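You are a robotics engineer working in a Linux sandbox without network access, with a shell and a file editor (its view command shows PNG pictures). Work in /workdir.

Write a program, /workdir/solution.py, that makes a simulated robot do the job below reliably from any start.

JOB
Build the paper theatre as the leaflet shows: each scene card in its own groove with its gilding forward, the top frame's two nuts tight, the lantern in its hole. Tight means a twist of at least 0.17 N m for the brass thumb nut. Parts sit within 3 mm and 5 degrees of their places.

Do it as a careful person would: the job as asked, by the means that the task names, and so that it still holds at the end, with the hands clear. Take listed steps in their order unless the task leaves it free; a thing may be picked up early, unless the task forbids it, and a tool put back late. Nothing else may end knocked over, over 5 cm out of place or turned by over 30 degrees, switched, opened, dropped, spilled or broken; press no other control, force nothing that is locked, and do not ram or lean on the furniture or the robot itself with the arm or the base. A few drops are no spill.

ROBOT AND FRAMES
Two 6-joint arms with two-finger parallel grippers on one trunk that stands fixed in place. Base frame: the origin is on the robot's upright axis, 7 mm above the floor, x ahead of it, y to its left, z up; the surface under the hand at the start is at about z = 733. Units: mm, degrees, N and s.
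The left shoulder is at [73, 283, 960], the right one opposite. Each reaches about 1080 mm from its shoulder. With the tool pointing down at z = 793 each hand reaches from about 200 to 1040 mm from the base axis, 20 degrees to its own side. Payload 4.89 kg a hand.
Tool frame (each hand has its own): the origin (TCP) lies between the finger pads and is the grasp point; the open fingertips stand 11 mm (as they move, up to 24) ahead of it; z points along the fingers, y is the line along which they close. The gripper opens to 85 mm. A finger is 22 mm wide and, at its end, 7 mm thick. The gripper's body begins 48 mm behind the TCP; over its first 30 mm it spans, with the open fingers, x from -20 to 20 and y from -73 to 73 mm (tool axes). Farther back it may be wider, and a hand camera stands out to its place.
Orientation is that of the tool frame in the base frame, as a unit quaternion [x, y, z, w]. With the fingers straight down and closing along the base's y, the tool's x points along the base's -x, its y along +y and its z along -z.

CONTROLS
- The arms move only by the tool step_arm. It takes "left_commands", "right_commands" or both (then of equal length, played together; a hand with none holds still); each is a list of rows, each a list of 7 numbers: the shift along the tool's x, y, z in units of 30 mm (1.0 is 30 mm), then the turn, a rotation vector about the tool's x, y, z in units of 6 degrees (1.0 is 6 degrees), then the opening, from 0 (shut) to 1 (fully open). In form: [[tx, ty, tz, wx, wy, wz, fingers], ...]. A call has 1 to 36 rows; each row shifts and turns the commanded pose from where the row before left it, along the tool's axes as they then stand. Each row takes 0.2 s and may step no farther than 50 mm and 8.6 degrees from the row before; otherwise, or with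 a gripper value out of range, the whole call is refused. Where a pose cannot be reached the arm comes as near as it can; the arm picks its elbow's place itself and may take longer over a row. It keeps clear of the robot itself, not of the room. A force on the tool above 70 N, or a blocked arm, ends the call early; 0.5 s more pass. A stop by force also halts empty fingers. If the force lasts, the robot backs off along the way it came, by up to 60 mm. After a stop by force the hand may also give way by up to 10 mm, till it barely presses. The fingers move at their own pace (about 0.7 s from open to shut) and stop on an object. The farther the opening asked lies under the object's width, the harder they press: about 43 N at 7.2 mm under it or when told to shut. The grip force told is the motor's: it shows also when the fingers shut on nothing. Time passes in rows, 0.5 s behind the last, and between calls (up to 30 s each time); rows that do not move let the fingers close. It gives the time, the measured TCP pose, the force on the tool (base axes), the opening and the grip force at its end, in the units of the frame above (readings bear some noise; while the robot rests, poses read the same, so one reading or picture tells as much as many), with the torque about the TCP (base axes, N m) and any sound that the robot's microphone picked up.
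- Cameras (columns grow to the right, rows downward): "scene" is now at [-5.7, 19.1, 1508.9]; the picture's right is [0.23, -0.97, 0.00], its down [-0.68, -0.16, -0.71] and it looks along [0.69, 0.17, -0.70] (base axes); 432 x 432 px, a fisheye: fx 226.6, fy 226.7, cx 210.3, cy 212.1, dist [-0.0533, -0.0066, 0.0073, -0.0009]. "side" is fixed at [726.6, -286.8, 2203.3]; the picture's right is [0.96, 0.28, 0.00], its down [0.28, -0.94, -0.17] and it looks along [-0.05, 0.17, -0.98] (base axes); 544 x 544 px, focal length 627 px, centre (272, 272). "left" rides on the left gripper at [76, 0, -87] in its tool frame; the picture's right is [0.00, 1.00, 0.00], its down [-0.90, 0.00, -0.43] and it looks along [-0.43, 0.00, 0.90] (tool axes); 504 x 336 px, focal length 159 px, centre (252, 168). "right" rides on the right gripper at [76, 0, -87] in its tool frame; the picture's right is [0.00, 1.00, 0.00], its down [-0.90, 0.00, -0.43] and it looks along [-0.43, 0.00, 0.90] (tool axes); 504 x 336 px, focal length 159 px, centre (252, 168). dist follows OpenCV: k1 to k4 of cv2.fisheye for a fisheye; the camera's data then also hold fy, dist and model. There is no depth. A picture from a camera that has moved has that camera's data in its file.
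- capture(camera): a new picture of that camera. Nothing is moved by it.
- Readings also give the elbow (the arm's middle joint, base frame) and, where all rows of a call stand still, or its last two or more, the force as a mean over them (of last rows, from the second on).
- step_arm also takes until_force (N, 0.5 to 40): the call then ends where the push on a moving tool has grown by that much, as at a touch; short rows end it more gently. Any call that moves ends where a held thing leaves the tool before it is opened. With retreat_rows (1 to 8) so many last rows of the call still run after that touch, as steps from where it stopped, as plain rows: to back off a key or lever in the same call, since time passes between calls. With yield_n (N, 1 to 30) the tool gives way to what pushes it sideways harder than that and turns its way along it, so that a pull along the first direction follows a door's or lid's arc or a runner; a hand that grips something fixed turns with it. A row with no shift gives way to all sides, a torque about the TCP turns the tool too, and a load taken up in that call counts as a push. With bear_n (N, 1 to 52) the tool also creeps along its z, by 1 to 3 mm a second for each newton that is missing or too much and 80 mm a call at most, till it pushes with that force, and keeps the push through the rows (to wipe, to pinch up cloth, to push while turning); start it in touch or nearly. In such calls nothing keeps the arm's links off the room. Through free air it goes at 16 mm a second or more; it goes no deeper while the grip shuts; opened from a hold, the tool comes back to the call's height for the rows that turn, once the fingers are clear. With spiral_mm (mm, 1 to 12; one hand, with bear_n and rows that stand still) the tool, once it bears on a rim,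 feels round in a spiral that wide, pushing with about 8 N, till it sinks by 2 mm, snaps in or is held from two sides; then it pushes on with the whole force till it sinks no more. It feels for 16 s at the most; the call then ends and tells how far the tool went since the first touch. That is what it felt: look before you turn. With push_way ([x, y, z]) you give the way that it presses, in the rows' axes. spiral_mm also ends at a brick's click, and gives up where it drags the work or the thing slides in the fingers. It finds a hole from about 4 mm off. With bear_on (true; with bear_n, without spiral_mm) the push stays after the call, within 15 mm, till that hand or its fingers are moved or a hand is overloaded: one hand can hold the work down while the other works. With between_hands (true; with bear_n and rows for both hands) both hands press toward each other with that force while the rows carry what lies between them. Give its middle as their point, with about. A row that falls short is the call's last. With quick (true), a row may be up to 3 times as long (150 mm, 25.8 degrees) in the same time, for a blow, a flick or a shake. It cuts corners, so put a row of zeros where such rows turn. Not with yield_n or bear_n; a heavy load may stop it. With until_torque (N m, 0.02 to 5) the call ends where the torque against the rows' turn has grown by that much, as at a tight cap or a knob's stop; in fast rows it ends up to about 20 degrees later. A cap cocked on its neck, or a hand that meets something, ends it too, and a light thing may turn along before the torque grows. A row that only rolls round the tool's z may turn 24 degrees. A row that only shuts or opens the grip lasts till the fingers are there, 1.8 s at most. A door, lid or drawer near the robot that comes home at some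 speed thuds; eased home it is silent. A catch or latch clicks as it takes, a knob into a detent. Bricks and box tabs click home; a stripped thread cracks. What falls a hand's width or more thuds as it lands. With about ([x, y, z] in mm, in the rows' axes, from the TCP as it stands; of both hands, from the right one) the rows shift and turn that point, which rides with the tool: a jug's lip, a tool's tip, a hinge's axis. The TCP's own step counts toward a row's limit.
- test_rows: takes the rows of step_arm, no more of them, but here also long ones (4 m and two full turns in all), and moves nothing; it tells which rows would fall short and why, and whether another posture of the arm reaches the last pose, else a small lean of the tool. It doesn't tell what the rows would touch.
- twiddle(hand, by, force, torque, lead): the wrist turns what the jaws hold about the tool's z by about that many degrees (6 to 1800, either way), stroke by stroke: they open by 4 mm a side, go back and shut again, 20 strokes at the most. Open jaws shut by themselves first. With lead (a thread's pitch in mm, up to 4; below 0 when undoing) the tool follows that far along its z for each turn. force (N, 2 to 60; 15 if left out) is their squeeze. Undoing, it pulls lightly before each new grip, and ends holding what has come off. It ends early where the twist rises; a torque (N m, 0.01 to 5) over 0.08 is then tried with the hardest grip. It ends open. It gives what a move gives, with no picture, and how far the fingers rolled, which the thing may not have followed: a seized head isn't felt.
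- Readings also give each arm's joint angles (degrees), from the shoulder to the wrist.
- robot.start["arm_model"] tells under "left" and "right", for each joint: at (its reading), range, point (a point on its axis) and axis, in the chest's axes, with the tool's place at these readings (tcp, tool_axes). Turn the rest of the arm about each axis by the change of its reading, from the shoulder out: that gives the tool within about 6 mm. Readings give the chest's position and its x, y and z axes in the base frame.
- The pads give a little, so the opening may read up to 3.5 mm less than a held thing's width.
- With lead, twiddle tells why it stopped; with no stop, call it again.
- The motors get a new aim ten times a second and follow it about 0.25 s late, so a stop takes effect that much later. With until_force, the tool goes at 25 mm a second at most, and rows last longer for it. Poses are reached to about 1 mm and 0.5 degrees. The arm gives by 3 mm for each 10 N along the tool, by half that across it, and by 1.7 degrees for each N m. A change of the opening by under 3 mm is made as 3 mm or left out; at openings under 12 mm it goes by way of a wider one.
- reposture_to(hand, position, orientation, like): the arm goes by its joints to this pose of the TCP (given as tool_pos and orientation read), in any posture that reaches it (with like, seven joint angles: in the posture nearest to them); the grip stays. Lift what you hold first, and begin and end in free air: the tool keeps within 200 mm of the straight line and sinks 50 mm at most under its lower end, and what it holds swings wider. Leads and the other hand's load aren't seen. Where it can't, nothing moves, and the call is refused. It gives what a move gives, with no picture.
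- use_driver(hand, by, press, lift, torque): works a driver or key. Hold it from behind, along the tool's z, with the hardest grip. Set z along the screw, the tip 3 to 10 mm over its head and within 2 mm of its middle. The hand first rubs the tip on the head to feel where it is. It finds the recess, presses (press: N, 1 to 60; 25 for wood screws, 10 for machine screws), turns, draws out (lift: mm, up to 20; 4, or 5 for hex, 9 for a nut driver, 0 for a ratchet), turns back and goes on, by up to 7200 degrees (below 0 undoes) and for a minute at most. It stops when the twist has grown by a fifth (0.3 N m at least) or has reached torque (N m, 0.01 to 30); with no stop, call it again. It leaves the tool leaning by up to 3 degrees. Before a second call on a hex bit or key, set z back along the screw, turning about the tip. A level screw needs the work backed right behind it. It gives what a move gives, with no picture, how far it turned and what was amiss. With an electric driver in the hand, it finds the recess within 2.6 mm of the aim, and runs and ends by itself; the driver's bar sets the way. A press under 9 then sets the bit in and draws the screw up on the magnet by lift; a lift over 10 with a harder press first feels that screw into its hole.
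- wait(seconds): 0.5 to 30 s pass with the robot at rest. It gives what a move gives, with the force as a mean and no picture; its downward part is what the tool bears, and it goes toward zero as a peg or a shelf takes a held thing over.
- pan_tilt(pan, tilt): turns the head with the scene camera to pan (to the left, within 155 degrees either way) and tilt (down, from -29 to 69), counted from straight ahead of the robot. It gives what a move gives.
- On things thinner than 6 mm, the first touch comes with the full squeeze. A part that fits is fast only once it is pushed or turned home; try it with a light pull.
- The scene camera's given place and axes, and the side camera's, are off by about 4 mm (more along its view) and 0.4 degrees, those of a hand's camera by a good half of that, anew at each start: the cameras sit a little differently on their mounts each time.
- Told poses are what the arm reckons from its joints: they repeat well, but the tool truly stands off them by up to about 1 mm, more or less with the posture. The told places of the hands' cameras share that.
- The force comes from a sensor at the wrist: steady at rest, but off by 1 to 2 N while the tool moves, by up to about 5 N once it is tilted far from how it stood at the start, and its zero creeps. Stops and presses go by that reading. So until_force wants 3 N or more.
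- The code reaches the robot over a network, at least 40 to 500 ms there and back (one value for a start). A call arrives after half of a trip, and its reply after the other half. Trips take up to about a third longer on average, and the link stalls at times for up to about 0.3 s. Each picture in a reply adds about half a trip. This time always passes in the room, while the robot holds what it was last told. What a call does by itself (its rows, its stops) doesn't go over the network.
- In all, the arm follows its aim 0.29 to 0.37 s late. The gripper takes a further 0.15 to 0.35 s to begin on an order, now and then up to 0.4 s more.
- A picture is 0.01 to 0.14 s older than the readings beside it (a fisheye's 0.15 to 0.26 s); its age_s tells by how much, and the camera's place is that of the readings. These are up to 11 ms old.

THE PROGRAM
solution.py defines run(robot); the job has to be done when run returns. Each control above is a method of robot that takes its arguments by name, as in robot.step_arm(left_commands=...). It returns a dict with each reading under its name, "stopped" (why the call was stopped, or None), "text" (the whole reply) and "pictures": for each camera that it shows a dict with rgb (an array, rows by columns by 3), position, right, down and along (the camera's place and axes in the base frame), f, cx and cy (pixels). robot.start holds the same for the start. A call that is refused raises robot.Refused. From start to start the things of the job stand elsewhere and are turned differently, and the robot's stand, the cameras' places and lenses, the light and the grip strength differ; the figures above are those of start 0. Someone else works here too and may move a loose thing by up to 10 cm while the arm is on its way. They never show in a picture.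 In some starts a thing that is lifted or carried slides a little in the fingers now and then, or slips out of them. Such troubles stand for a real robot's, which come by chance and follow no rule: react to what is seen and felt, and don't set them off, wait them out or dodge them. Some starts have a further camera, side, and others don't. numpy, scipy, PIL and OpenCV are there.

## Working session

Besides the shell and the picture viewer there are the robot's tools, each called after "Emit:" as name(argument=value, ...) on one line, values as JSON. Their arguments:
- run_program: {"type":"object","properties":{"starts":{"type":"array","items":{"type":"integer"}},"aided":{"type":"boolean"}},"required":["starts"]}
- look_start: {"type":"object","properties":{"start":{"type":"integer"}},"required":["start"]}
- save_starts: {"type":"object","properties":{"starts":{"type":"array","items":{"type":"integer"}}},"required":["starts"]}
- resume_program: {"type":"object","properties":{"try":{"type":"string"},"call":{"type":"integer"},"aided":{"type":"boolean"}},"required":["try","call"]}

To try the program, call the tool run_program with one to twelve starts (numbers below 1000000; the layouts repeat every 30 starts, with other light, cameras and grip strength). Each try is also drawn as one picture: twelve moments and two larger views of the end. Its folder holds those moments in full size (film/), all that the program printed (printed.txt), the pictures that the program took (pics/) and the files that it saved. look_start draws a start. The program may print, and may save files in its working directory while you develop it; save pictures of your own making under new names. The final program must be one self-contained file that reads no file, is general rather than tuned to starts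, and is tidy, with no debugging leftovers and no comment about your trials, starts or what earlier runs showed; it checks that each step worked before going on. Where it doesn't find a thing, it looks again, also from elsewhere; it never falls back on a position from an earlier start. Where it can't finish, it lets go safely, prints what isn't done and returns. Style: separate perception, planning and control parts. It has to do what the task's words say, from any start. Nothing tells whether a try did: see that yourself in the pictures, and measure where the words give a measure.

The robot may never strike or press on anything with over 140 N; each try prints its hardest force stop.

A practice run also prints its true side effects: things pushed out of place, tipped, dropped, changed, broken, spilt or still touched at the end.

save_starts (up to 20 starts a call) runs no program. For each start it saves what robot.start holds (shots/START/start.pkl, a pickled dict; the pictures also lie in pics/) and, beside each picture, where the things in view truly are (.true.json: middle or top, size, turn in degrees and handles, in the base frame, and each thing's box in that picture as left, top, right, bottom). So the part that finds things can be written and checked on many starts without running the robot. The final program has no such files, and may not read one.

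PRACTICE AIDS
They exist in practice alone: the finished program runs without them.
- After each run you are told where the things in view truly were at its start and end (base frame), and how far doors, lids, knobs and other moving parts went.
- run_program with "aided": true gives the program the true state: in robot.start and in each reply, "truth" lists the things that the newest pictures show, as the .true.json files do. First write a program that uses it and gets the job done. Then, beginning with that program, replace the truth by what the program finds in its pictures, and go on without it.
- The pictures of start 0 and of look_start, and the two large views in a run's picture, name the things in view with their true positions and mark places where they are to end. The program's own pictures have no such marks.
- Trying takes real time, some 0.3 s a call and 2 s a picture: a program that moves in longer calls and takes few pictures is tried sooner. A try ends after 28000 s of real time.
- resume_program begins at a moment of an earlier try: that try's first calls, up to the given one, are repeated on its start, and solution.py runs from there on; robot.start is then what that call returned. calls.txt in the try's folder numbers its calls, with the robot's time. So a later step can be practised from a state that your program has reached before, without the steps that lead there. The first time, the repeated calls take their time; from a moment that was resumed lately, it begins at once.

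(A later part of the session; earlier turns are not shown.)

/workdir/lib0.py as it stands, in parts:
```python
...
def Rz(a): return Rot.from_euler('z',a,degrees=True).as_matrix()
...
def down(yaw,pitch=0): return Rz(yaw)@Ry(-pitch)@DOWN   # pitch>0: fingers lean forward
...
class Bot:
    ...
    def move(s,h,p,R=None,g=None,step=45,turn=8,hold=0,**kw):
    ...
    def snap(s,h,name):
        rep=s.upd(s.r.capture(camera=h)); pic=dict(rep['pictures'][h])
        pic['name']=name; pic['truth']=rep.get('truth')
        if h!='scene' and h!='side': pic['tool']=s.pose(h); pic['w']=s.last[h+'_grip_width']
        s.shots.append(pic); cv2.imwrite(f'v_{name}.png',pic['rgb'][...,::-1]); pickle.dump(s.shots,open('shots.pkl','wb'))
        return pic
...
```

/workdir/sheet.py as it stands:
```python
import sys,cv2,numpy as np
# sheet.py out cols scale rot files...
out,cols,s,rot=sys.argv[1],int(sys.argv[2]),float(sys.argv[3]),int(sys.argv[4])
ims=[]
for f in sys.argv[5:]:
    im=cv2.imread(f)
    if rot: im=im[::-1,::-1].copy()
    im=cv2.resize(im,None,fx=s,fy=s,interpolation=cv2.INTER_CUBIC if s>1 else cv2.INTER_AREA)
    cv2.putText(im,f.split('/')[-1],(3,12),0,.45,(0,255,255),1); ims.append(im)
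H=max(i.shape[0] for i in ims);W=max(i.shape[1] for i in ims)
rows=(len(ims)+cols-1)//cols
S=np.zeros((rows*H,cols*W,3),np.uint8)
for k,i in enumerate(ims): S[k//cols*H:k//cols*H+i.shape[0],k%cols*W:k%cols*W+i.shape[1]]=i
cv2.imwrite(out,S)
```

View /workdir/tmp/a.png

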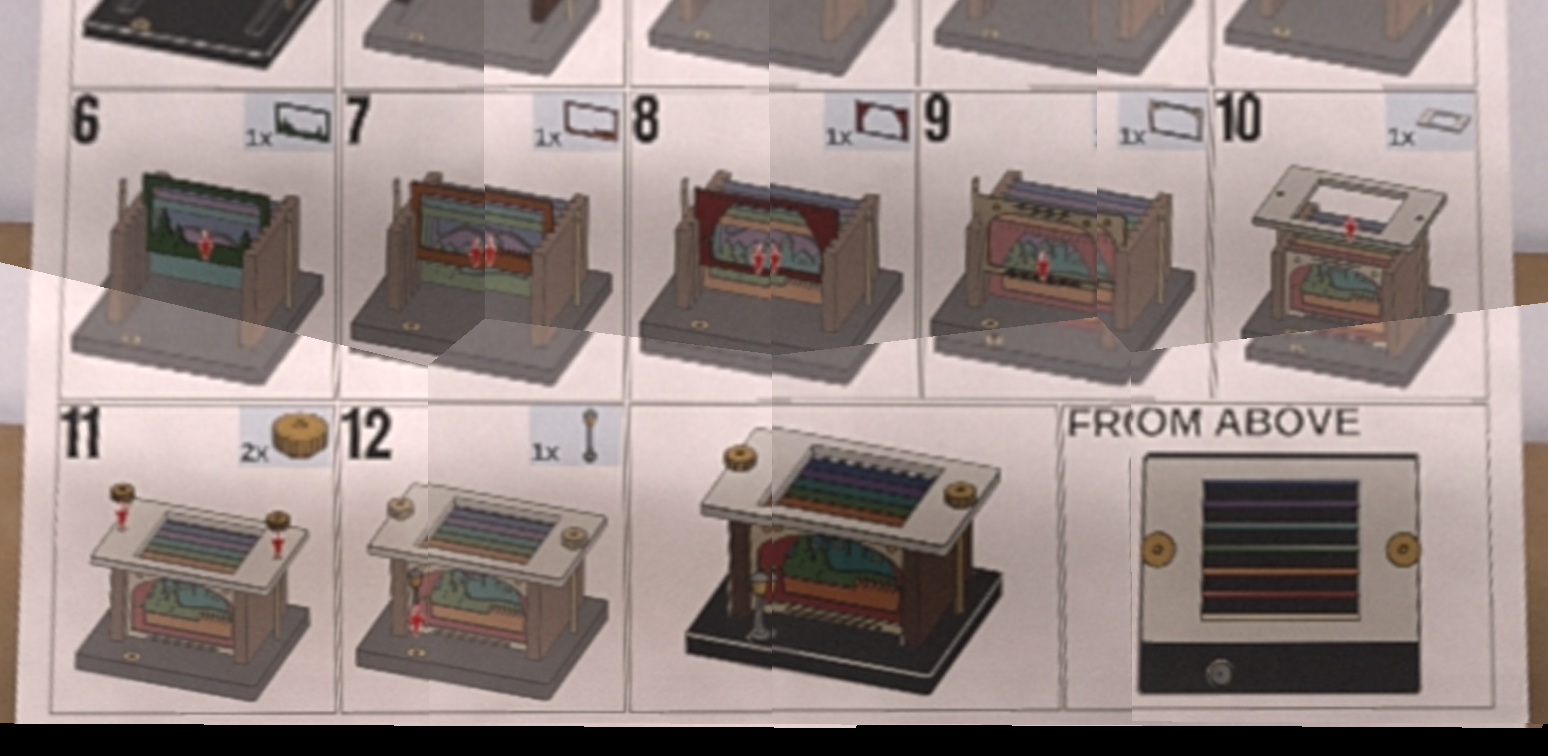

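View /workdir/tmp/b.png

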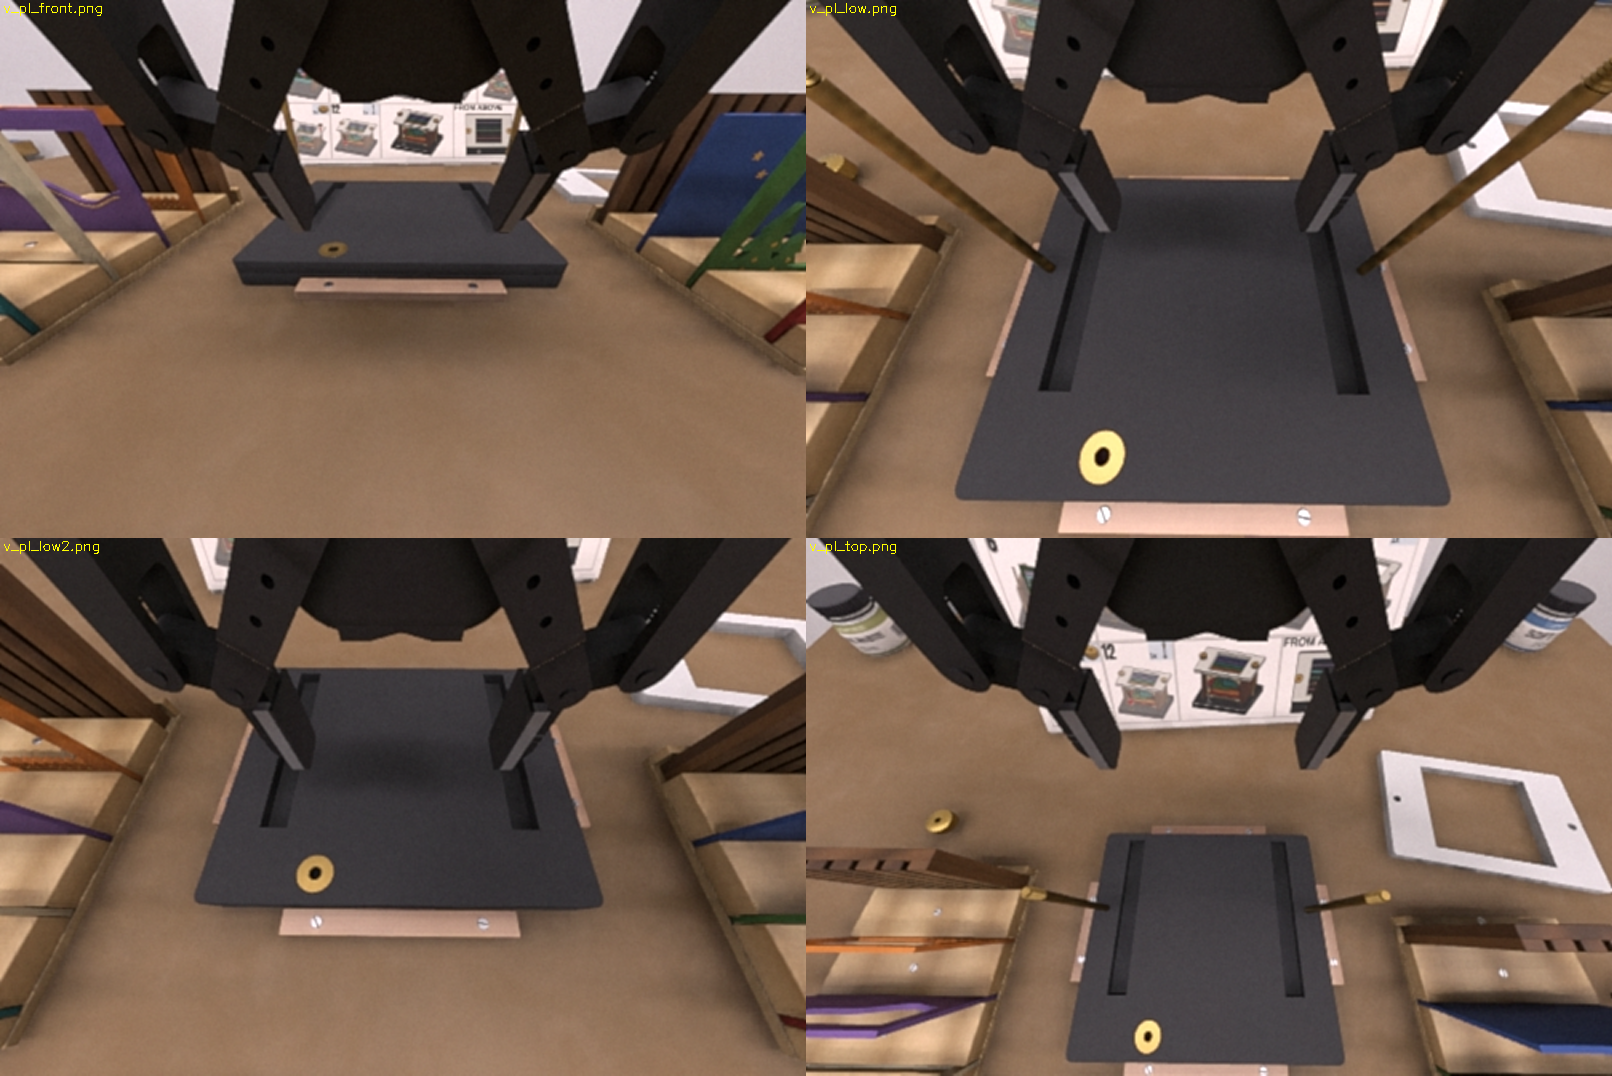

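```bash
cd /workdir; R=runs/005_start0; python3 sheet.py tmp/a.png 2 1.6 1 $R/v_rr{1,3,4}.png $R/v_rfront.png;  python3 sheet.py tmp/b.png 2 1.6 1 $R/v_lr{4,5,6}.png $R/v_lfront.png; python3 sheet.py tmp/c.png 2 1.6 1 $R/v_{frame,lant2,nut,nut2}.png
```

```text
(no output)
```

View /workdir/tmp/a.png

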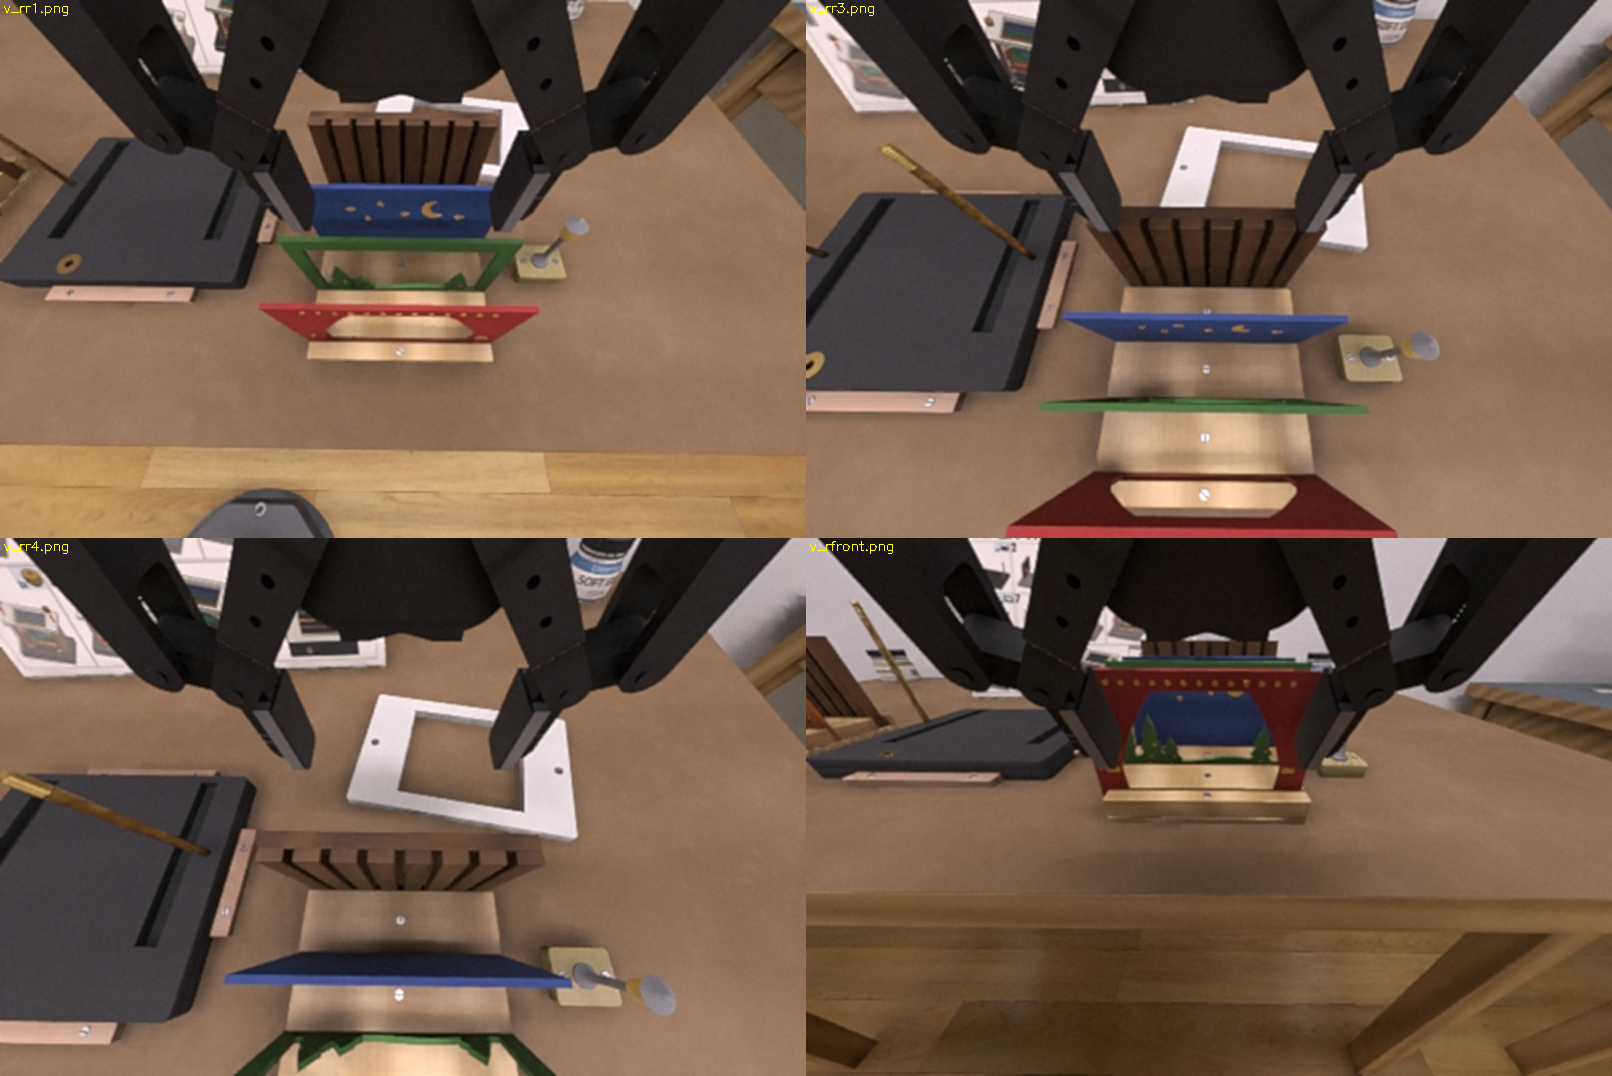

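View /workdir/tmp/b.png

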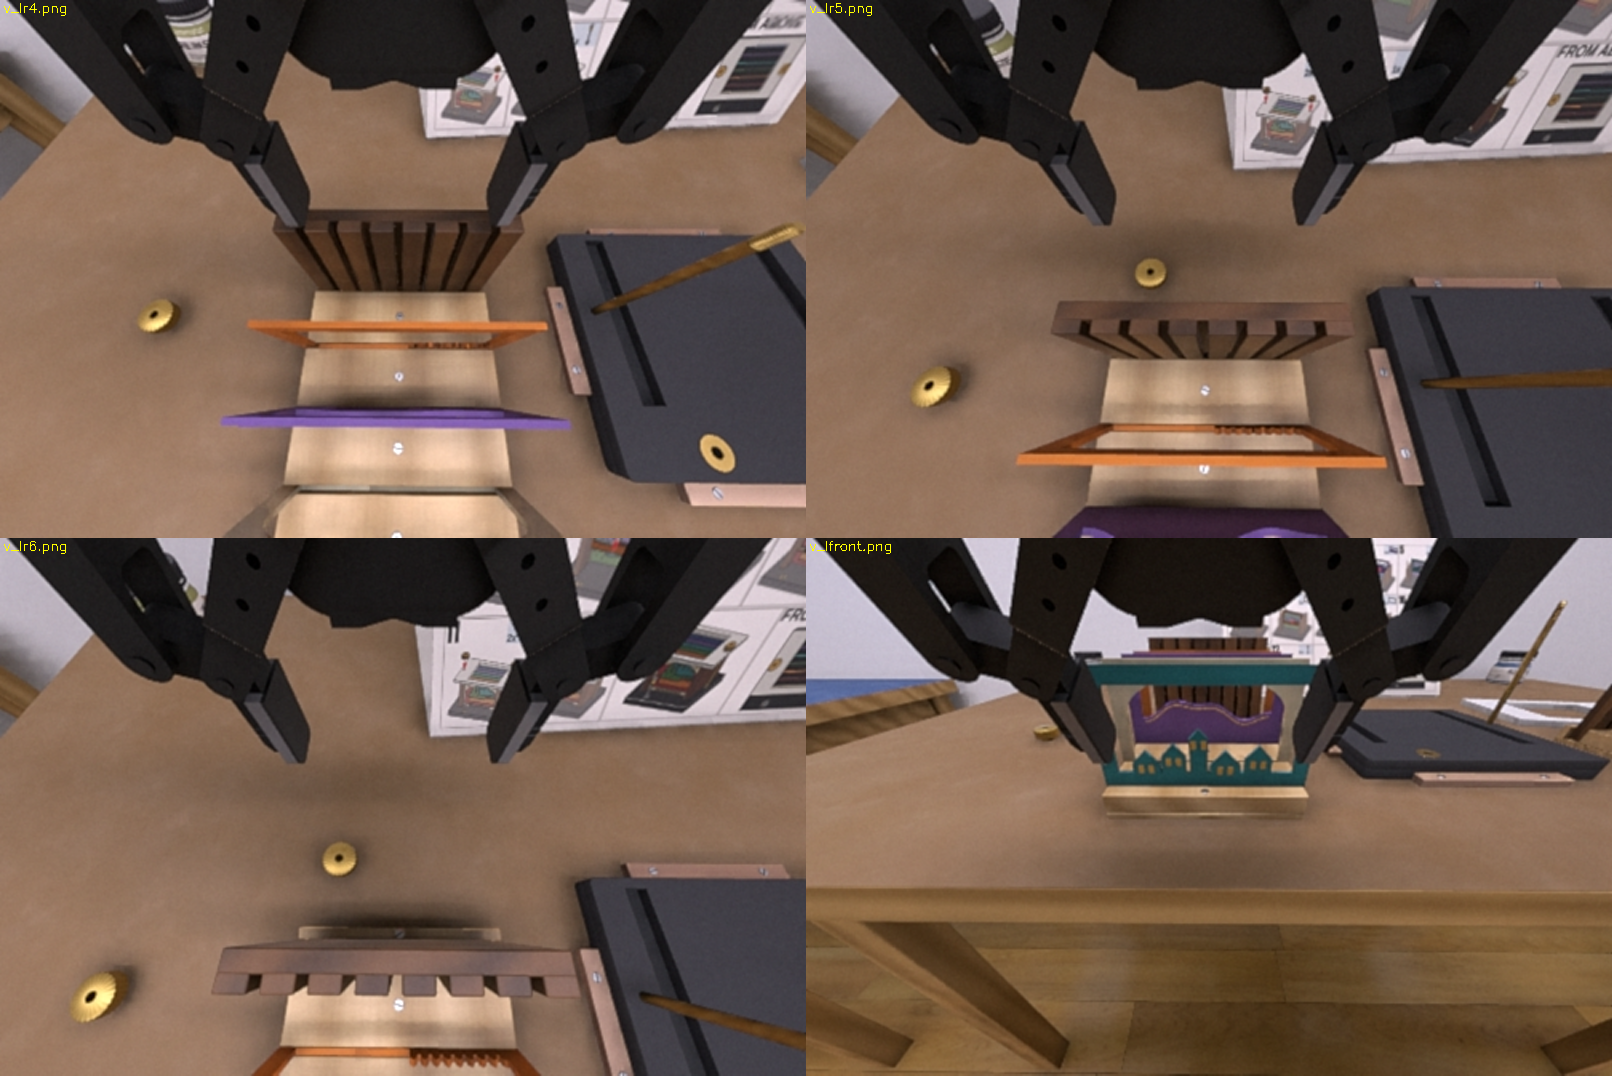

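View /workdir/tmp/c.png

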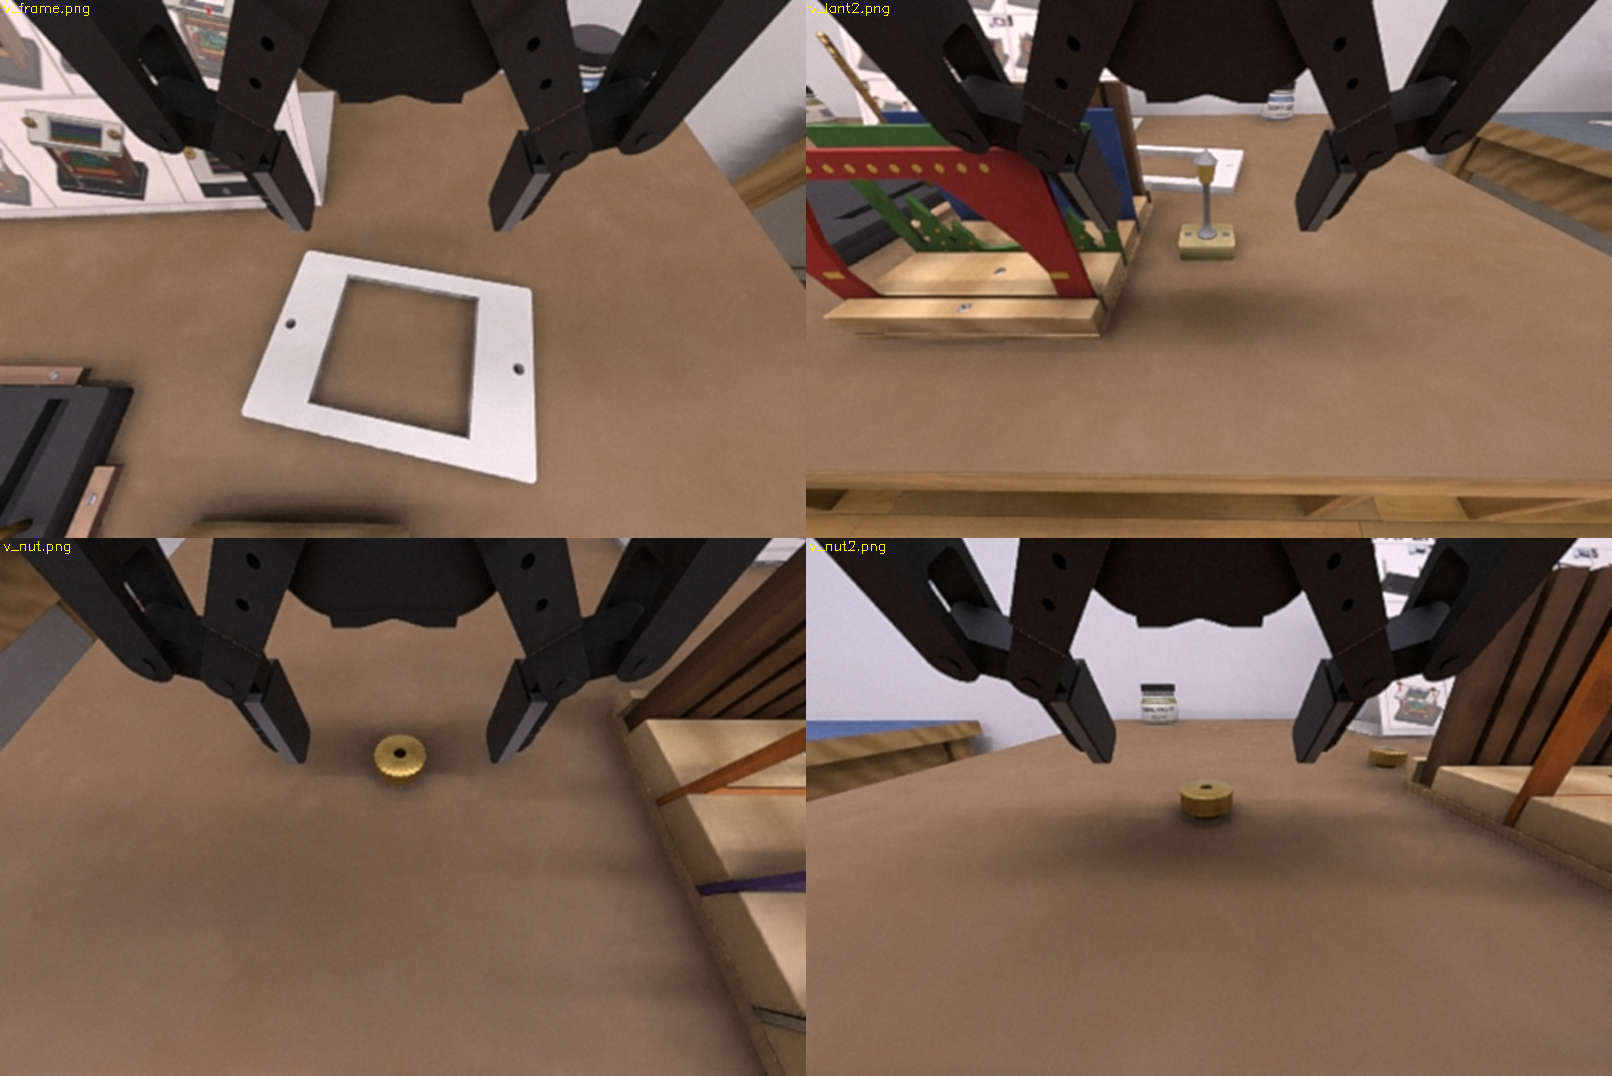

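```bash
cd /workdir; python3 - <<'E'
import pickle,numpy as np,cv2
from lib0 import *
ims=[]
for s in range(30):
    d=pickle.load(open(f'shots/{s}/start.pkl','rb'))
    o=''
    for h in('left','right'):
        p=d['pictures'][h]; R=Rot.from_quat(d[h+'_orientation']).as_matrix(); t=np.array(d[h+'_tool_pos'])
        o+=f" {h} {np.round(R.T@(p['position']-t),1)} {np.round(R.T@p['along'],3)} f={p['f']} {p['cx']},{p['cy']} {p['rgb'].shape[:2]} w={d[h+'_grip_width']}"
    if s<12: print(s,o,d['pictures']['scene']['f'],d['pictures']['scene']['rgb'].shape, d['head pan, tilt'])
    ims.append(cv2.resize(d['pictures']['right']['rgb'][::-1,::-1,::-1],None,fx=.6,fy=.6,interpolation=cv2.INTER_AREA))
cv2.imwrite('tmp/a.png',np.vstack([np.hstack(ims[i*5:i*5+5]) for i in range(6)]))
E
```

```text
0  left [ 74.9   0.2 -87.9] [-0.431  0.002  0.903] f=158.9 252.0,168.0 (336, 504) w=85.2 right [ 76.2   0.4 -86.3] [-0.43  -0.     0.903] f=158.9 252.0,168.0 (336, 504) w=85.2 226.6 (432, 432, 3) [13.4, 44.5]
1  left [ 74.9   0.1 -88.2] [-0.432 -0.001  0.902] f=158.9 252.0,168.0 (336, 504) w=85.2 right [ 76.2   0.5 -85.9] [-0.432 -0.001  0.902] f=158.9 252.0,168.0 (336, 504) w=85.2 226.6 (432, 432, 3) [6.1, 46.0]
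2  left [ 75.    0.1 -88.1] [-0.429  0.     0.904] f=158.9 252.0,168.0 (336, 504) w=85.1 right [ 75.9   0.4 -86.1] [-0.43   0.001  0.903] f=158.9 252.0,168.0 (336, 504) w=85.1 226.6 (432, 432, 3) [-31.7, 37.5]
3  left [ 75.    0.3 -88.3] [-0.43  -0.002  0.903] f=158.9 252.0,168.0 (336, 504) w=85.1 right [ 75.9   0.5 -86.1] [-0.43  -0.001  0.903] f=158.9 252.0,168.0 (336, 504) w=85.1 226.6 (432, 432, 3) [6.7, 52.9]
4  left [ 74.8   0.2 -87.8] [-0.43   0.     0.903] f=158.9 252.0,168.0 (336, 504) w=85.3 right [ 76.1   0.3 -86.1] [-0.43  -0.001  0.903] f=158.9 252.0,168.0 (336, 504) w=85.3 226.6 (432, 432, 3) [-12.6, 57.0]
5  left [ 75.    0.  -88.3] [-0.431 -0.001  0.902] f=158.9 252.0,168.0 (336, 504) w=85.2 right [ 76.3   0.4 -86.3] [-0.43  -0.002  0.903] f=158.9 252.0,168.0 (336, 504) w=85.2 226.6 (432, 432, 3) [-12.5, 57.9]
6  left [ 74.8   0.5 -88.1] [-0.43  -0.     0.903] f=158.9 252.0,168.0 (336, 504) w=85.1 right [ 75.9   0.5 -86.3] [-0.43  -0.001  0.903] f=158.9 252.0,168.0 (336, 504) w=85.1 226.6 (432, 432, 3) [12.0, 68.8]
7  left [ 74.9  -0.1 -88.4] [-0.431  0.     0.902] f=158.9 252.0,168.0 (336, 504) w=85.2 right [ 75.9   0.4 -85.8] [-0.431  0.001  0.903] f=158.9 252.0,168.0 (336, 504) w=85.2 226.6 (432, 432, 3) [-18.4, 50.6]
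8  left [ 75.   -0.1 -87.9] [-0.432  0.001  0.902] f=158.9 252.0,168.0 (336, 504) w=85.1 right [ 76.2   0.5 -86.1] [-0.431  0.     0.902] f=158.9 252.0,168.0 (336, 504) w=85.1 226.6 (432, 432, 3) [2.6, 50.5]
9  left [ 74.7   0.4 -88.2] [-0.43  -0.001  0.903] f=158.9 252.0,168.0 (336, 504) w=85.1 right [ 76.1   0.4 -86. ] [-0.429  0.     0.903] f=158.9 252.0,168.0 (336, 504) w=85.1 226.6 (432, 432, 3) [-22.6, 45.9]
10  left [ 75.1   0.4 -88.2] [-0.43  -0.     0.903] f=158.9 252.0,168.0 (336, 504) w=85.1 right [ 75.9   0.5 -86. ] [-0.429  0.     0.903] f=158.9 252.0,168.0 (336, 504) w=85.1 226.6 (432, 432, 3) [-2.2, 24.8]
11  left [ 74.6   0.3 -88.2] [-0.43   0.     0.903] f=158.9 252.0,168.0 (336, 504) w=85.2 right [ 75.6   0.5 -86.3] [-0.429  0.001  0.903] f=158.9 252.0,168.0 (336, 504) w=85.2 226.6 (432, 432, 3) [-10.3, 44.4]
```

View /workdir/tmp/a.png

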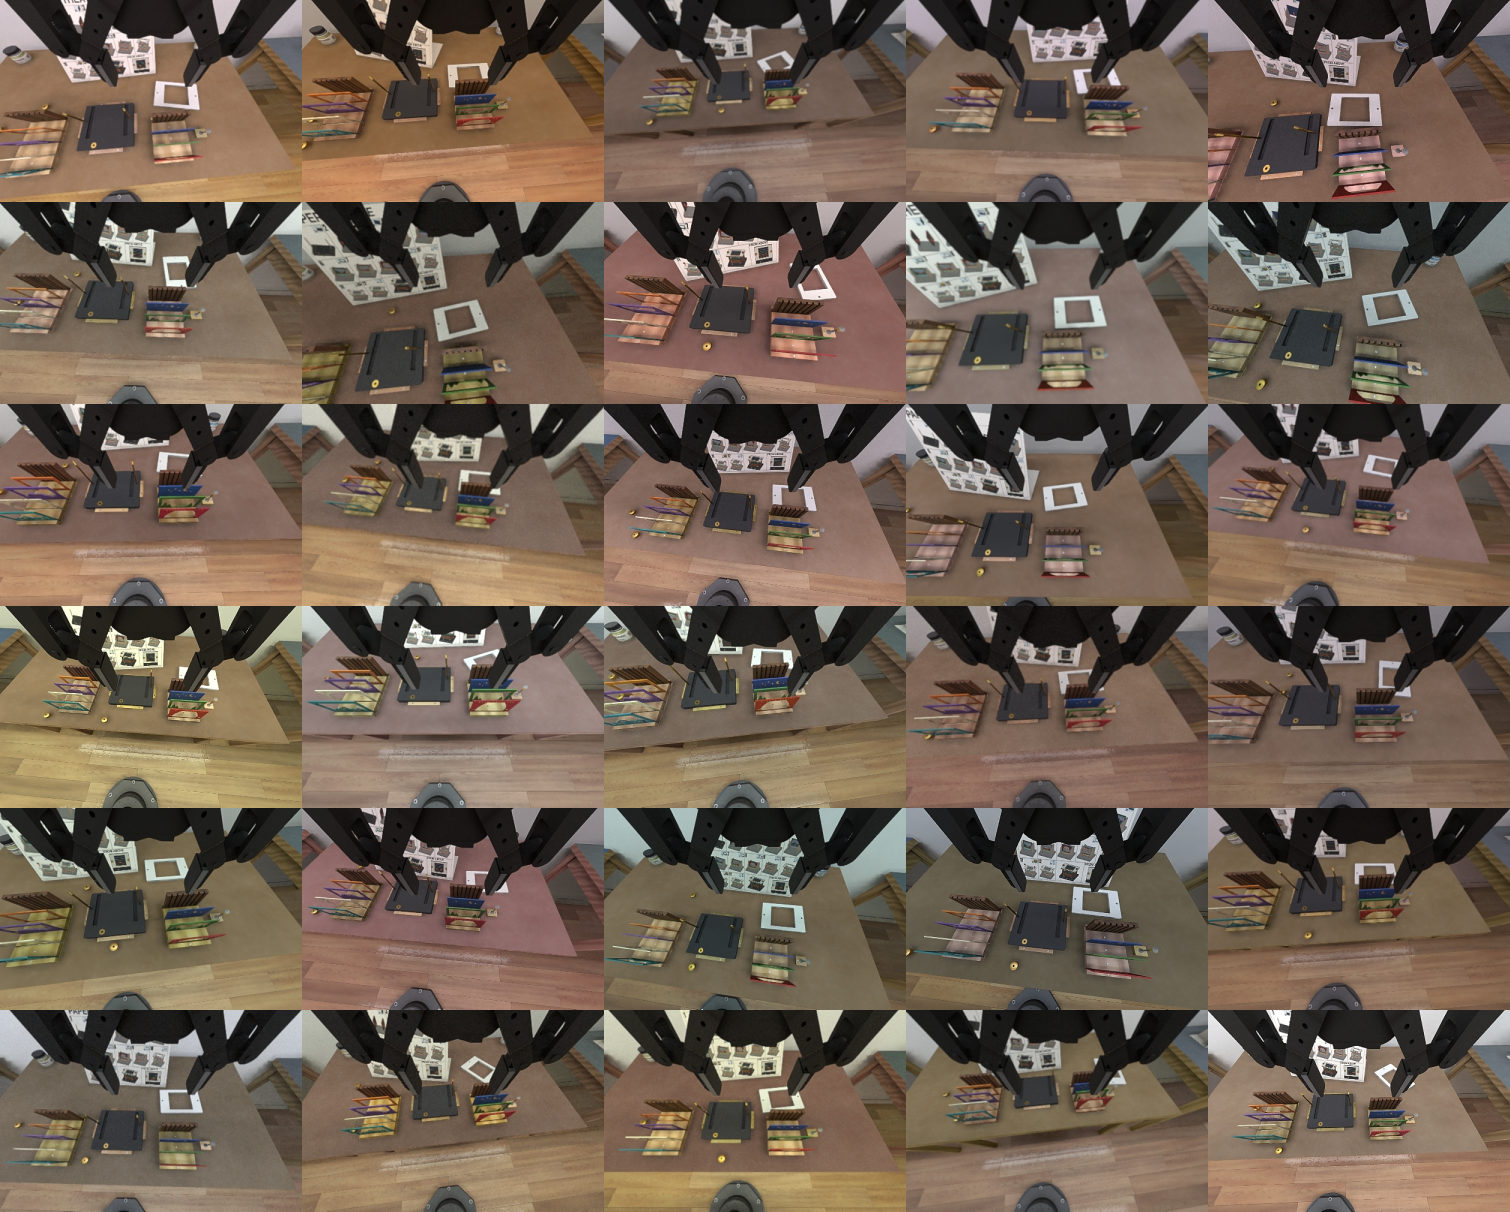

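```bash
cd /workdir; python3 - <<'E'
import pickle,numpy as np,cv2
out=[]
for h in ('left','right'):
    A=np.array([pickle.load(open(f'shots/{s}/start.pkl','rb'))['pictures'][h]['rgb'] for s in range(30)]).astype(float)
    m=A.mean(0)
    out.append(cv2.resize(np.clip(255*(m[170:,:,::-1]/255)**.6,0,255).astype('u1'),None,fx=3,fy=3,interpolation=cv2.INTER_CUBIC))
S=pickle.load(open('runs/005_start0/shots.pkl','rb'))
p=[p for p in S if p['name']=='nut'][0]
out.append(cv2.resize(np.clip(255*(p['rgb'][170:,:,::-1]/255)**.6,0,255).astype('u1'),None,fx=3,fy=3,interpolation=cv2.INTER_CUBIC))
cv2.imwrite('tmp/a.png',np.vstack(out))
E
```

```text
(no output)
```

View /workdir/tmp/a.png

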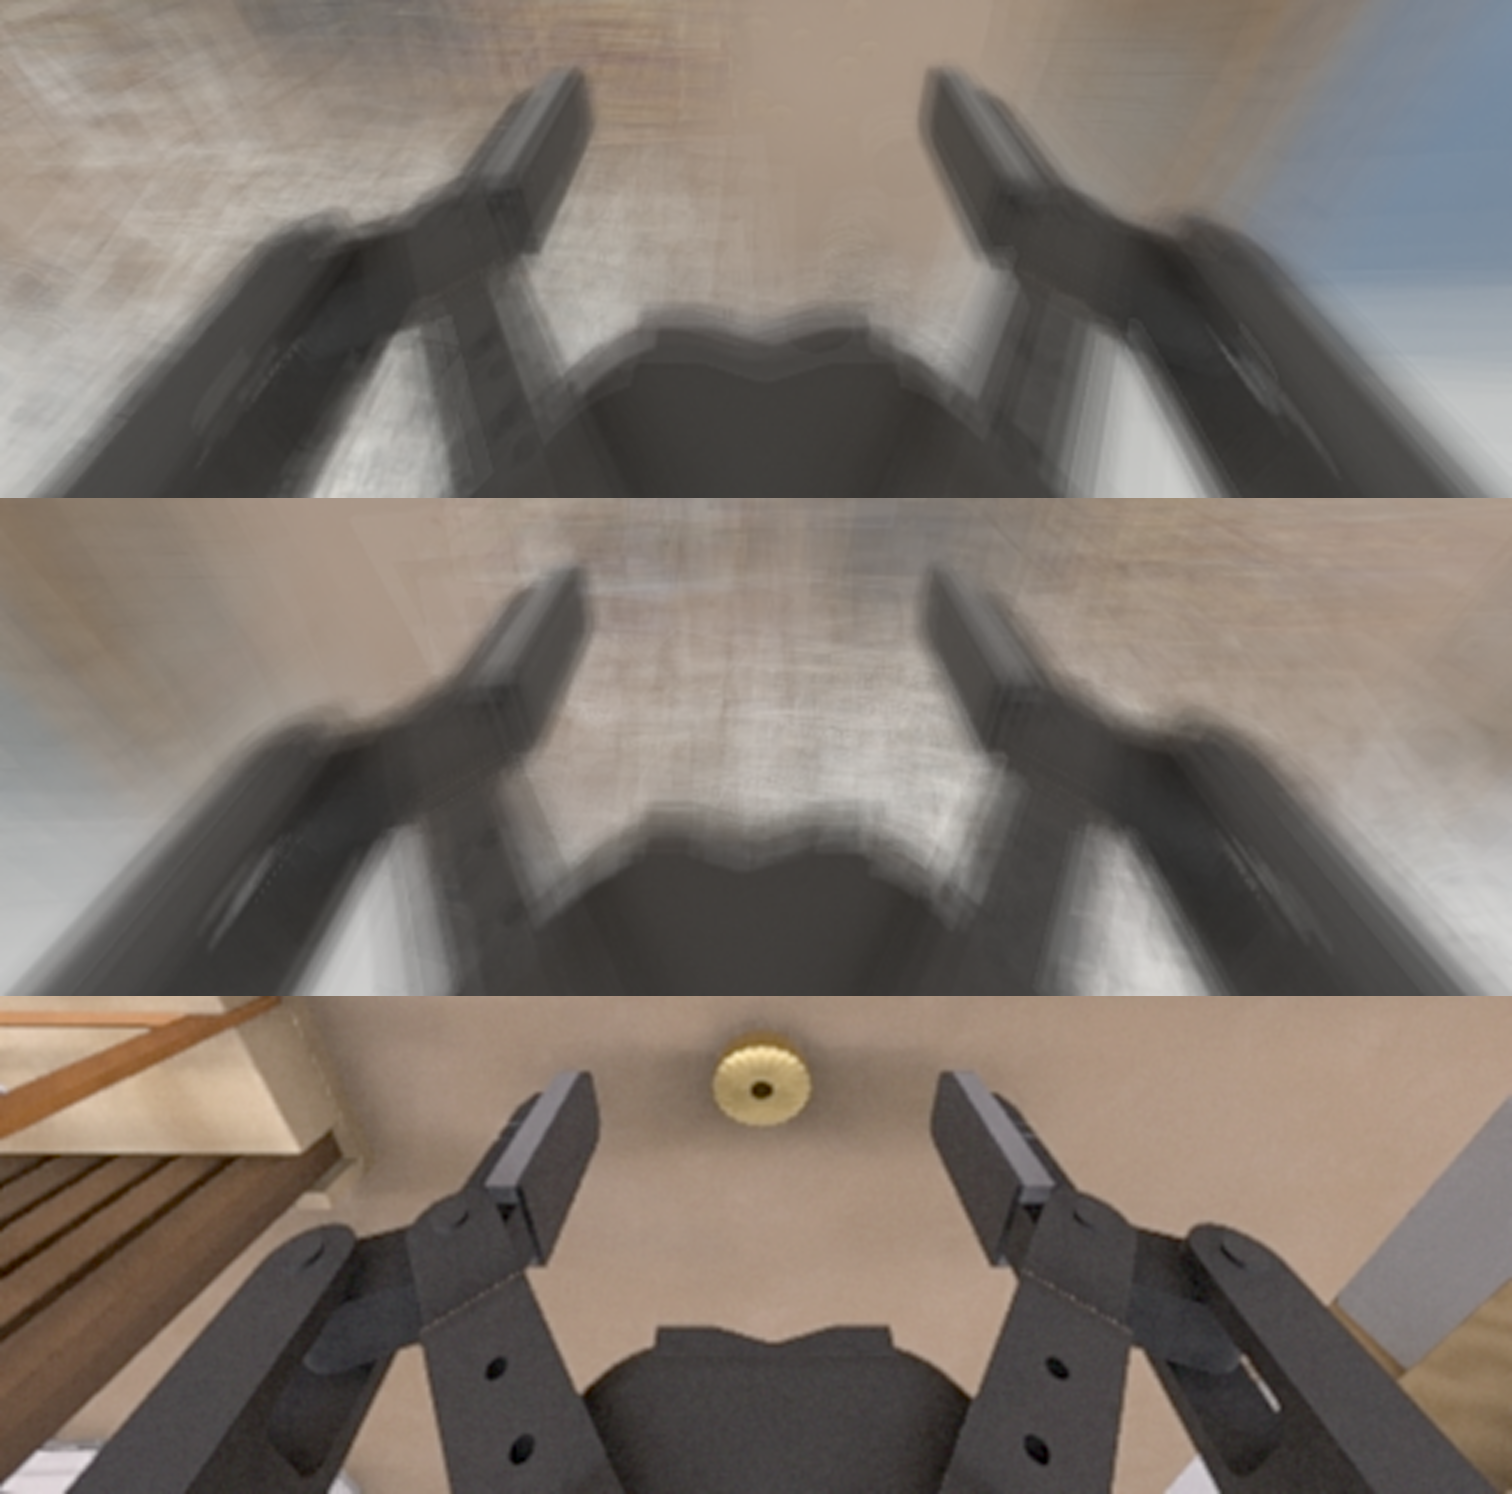

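```bash
cd /workdir; sed -i "s/; cv2.imwrite(f'v_{name}.png',pic\['rgb'\]\[...,::-1\]); pickle.dump(s.shots,open('shots.pkl','wb'))/; cv2.imwrite(f'v_{name}.png',pic['rgb'][...,::-1])/; s/pic\['name'\]=name;/pic['name']=name; pic['hand']=h; pic['joints']=s.last.get(h+'_joint angles');/" lib0.py; cat lib0.py > solution.py; cat >> solution.py <<'E'
def run(robot):
    b=Bot(robot)
    pl=[t for t in robot.start['truth'] if t['name']=='theatre plinth'][0]
    P=np.array([*pl['centre'][:2],pl['foot_top_z'][0]]); yaw=pl['yaw']+90; Y=Rz(yaw)
    def W(*a): return P+Y@np.array(a,float)
    b.move('left',[500,500,1050],down(0))
    for h,sg in (('right',-1),('left',1)):
        b.move(h,W(0,0,250),down(yaw))
        for k,(dy,z,off,pitch) in enumerate([(0,160,50,0),(0,230,60,0),(45,160,40,0),(90,160,40,0),(90,220,40,0),(0,160,-20,20),(-45,160,40,0),(-90,160,40,0),(-90,220,40,0),(0,160,100,-15)]):
            b.move(h,W(0,0,z)+Rz(yaw+dy)@[off,0,0],down(yaw+dy,pitch),hold=1); b.snap(h,f'{h}_pl{k}')
        b.move(h,W(30,0,170),down(yaw),g=0.3)
        b.move(h,W(30,0,70),down(yaw),hold=1); b.snap(h,f'{h}_pl10')
        b.move(h,W(60,0,50),down(yaw),hold=1); b.snap(h,f'{h}_pl11')
        b.move(h,W(30,0,170),down(yaw))
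        for k,(x,dy) in enumerate([(-60,0),(20,0),(90,0),(-45,-90*sg),(-45,90*sg)]):
            b.move(h,W(x,sg*235,135),down(yaw+dy),hold=1); b.snap(h,f'{h}_rack{k}')
        b.move(h,W(-50,sg*420,200),down(yaw))
        b.move(h,W(-50,sg*480,100),down(yaw))
        for g in (1,0.75,0.5,0.35,0.16,0):
            b.move(h,W(-50,sg*480,100),down(yaw),g=g,hold=5); b.snap(h,f'{h}_g{int(g*100)}')
        b.move(h,[500,500*sg,1050],down(0),g=1)
    pickle.dump(b.shots,open('shots.pkl','wb'))
E
```

```text
(no output)
```

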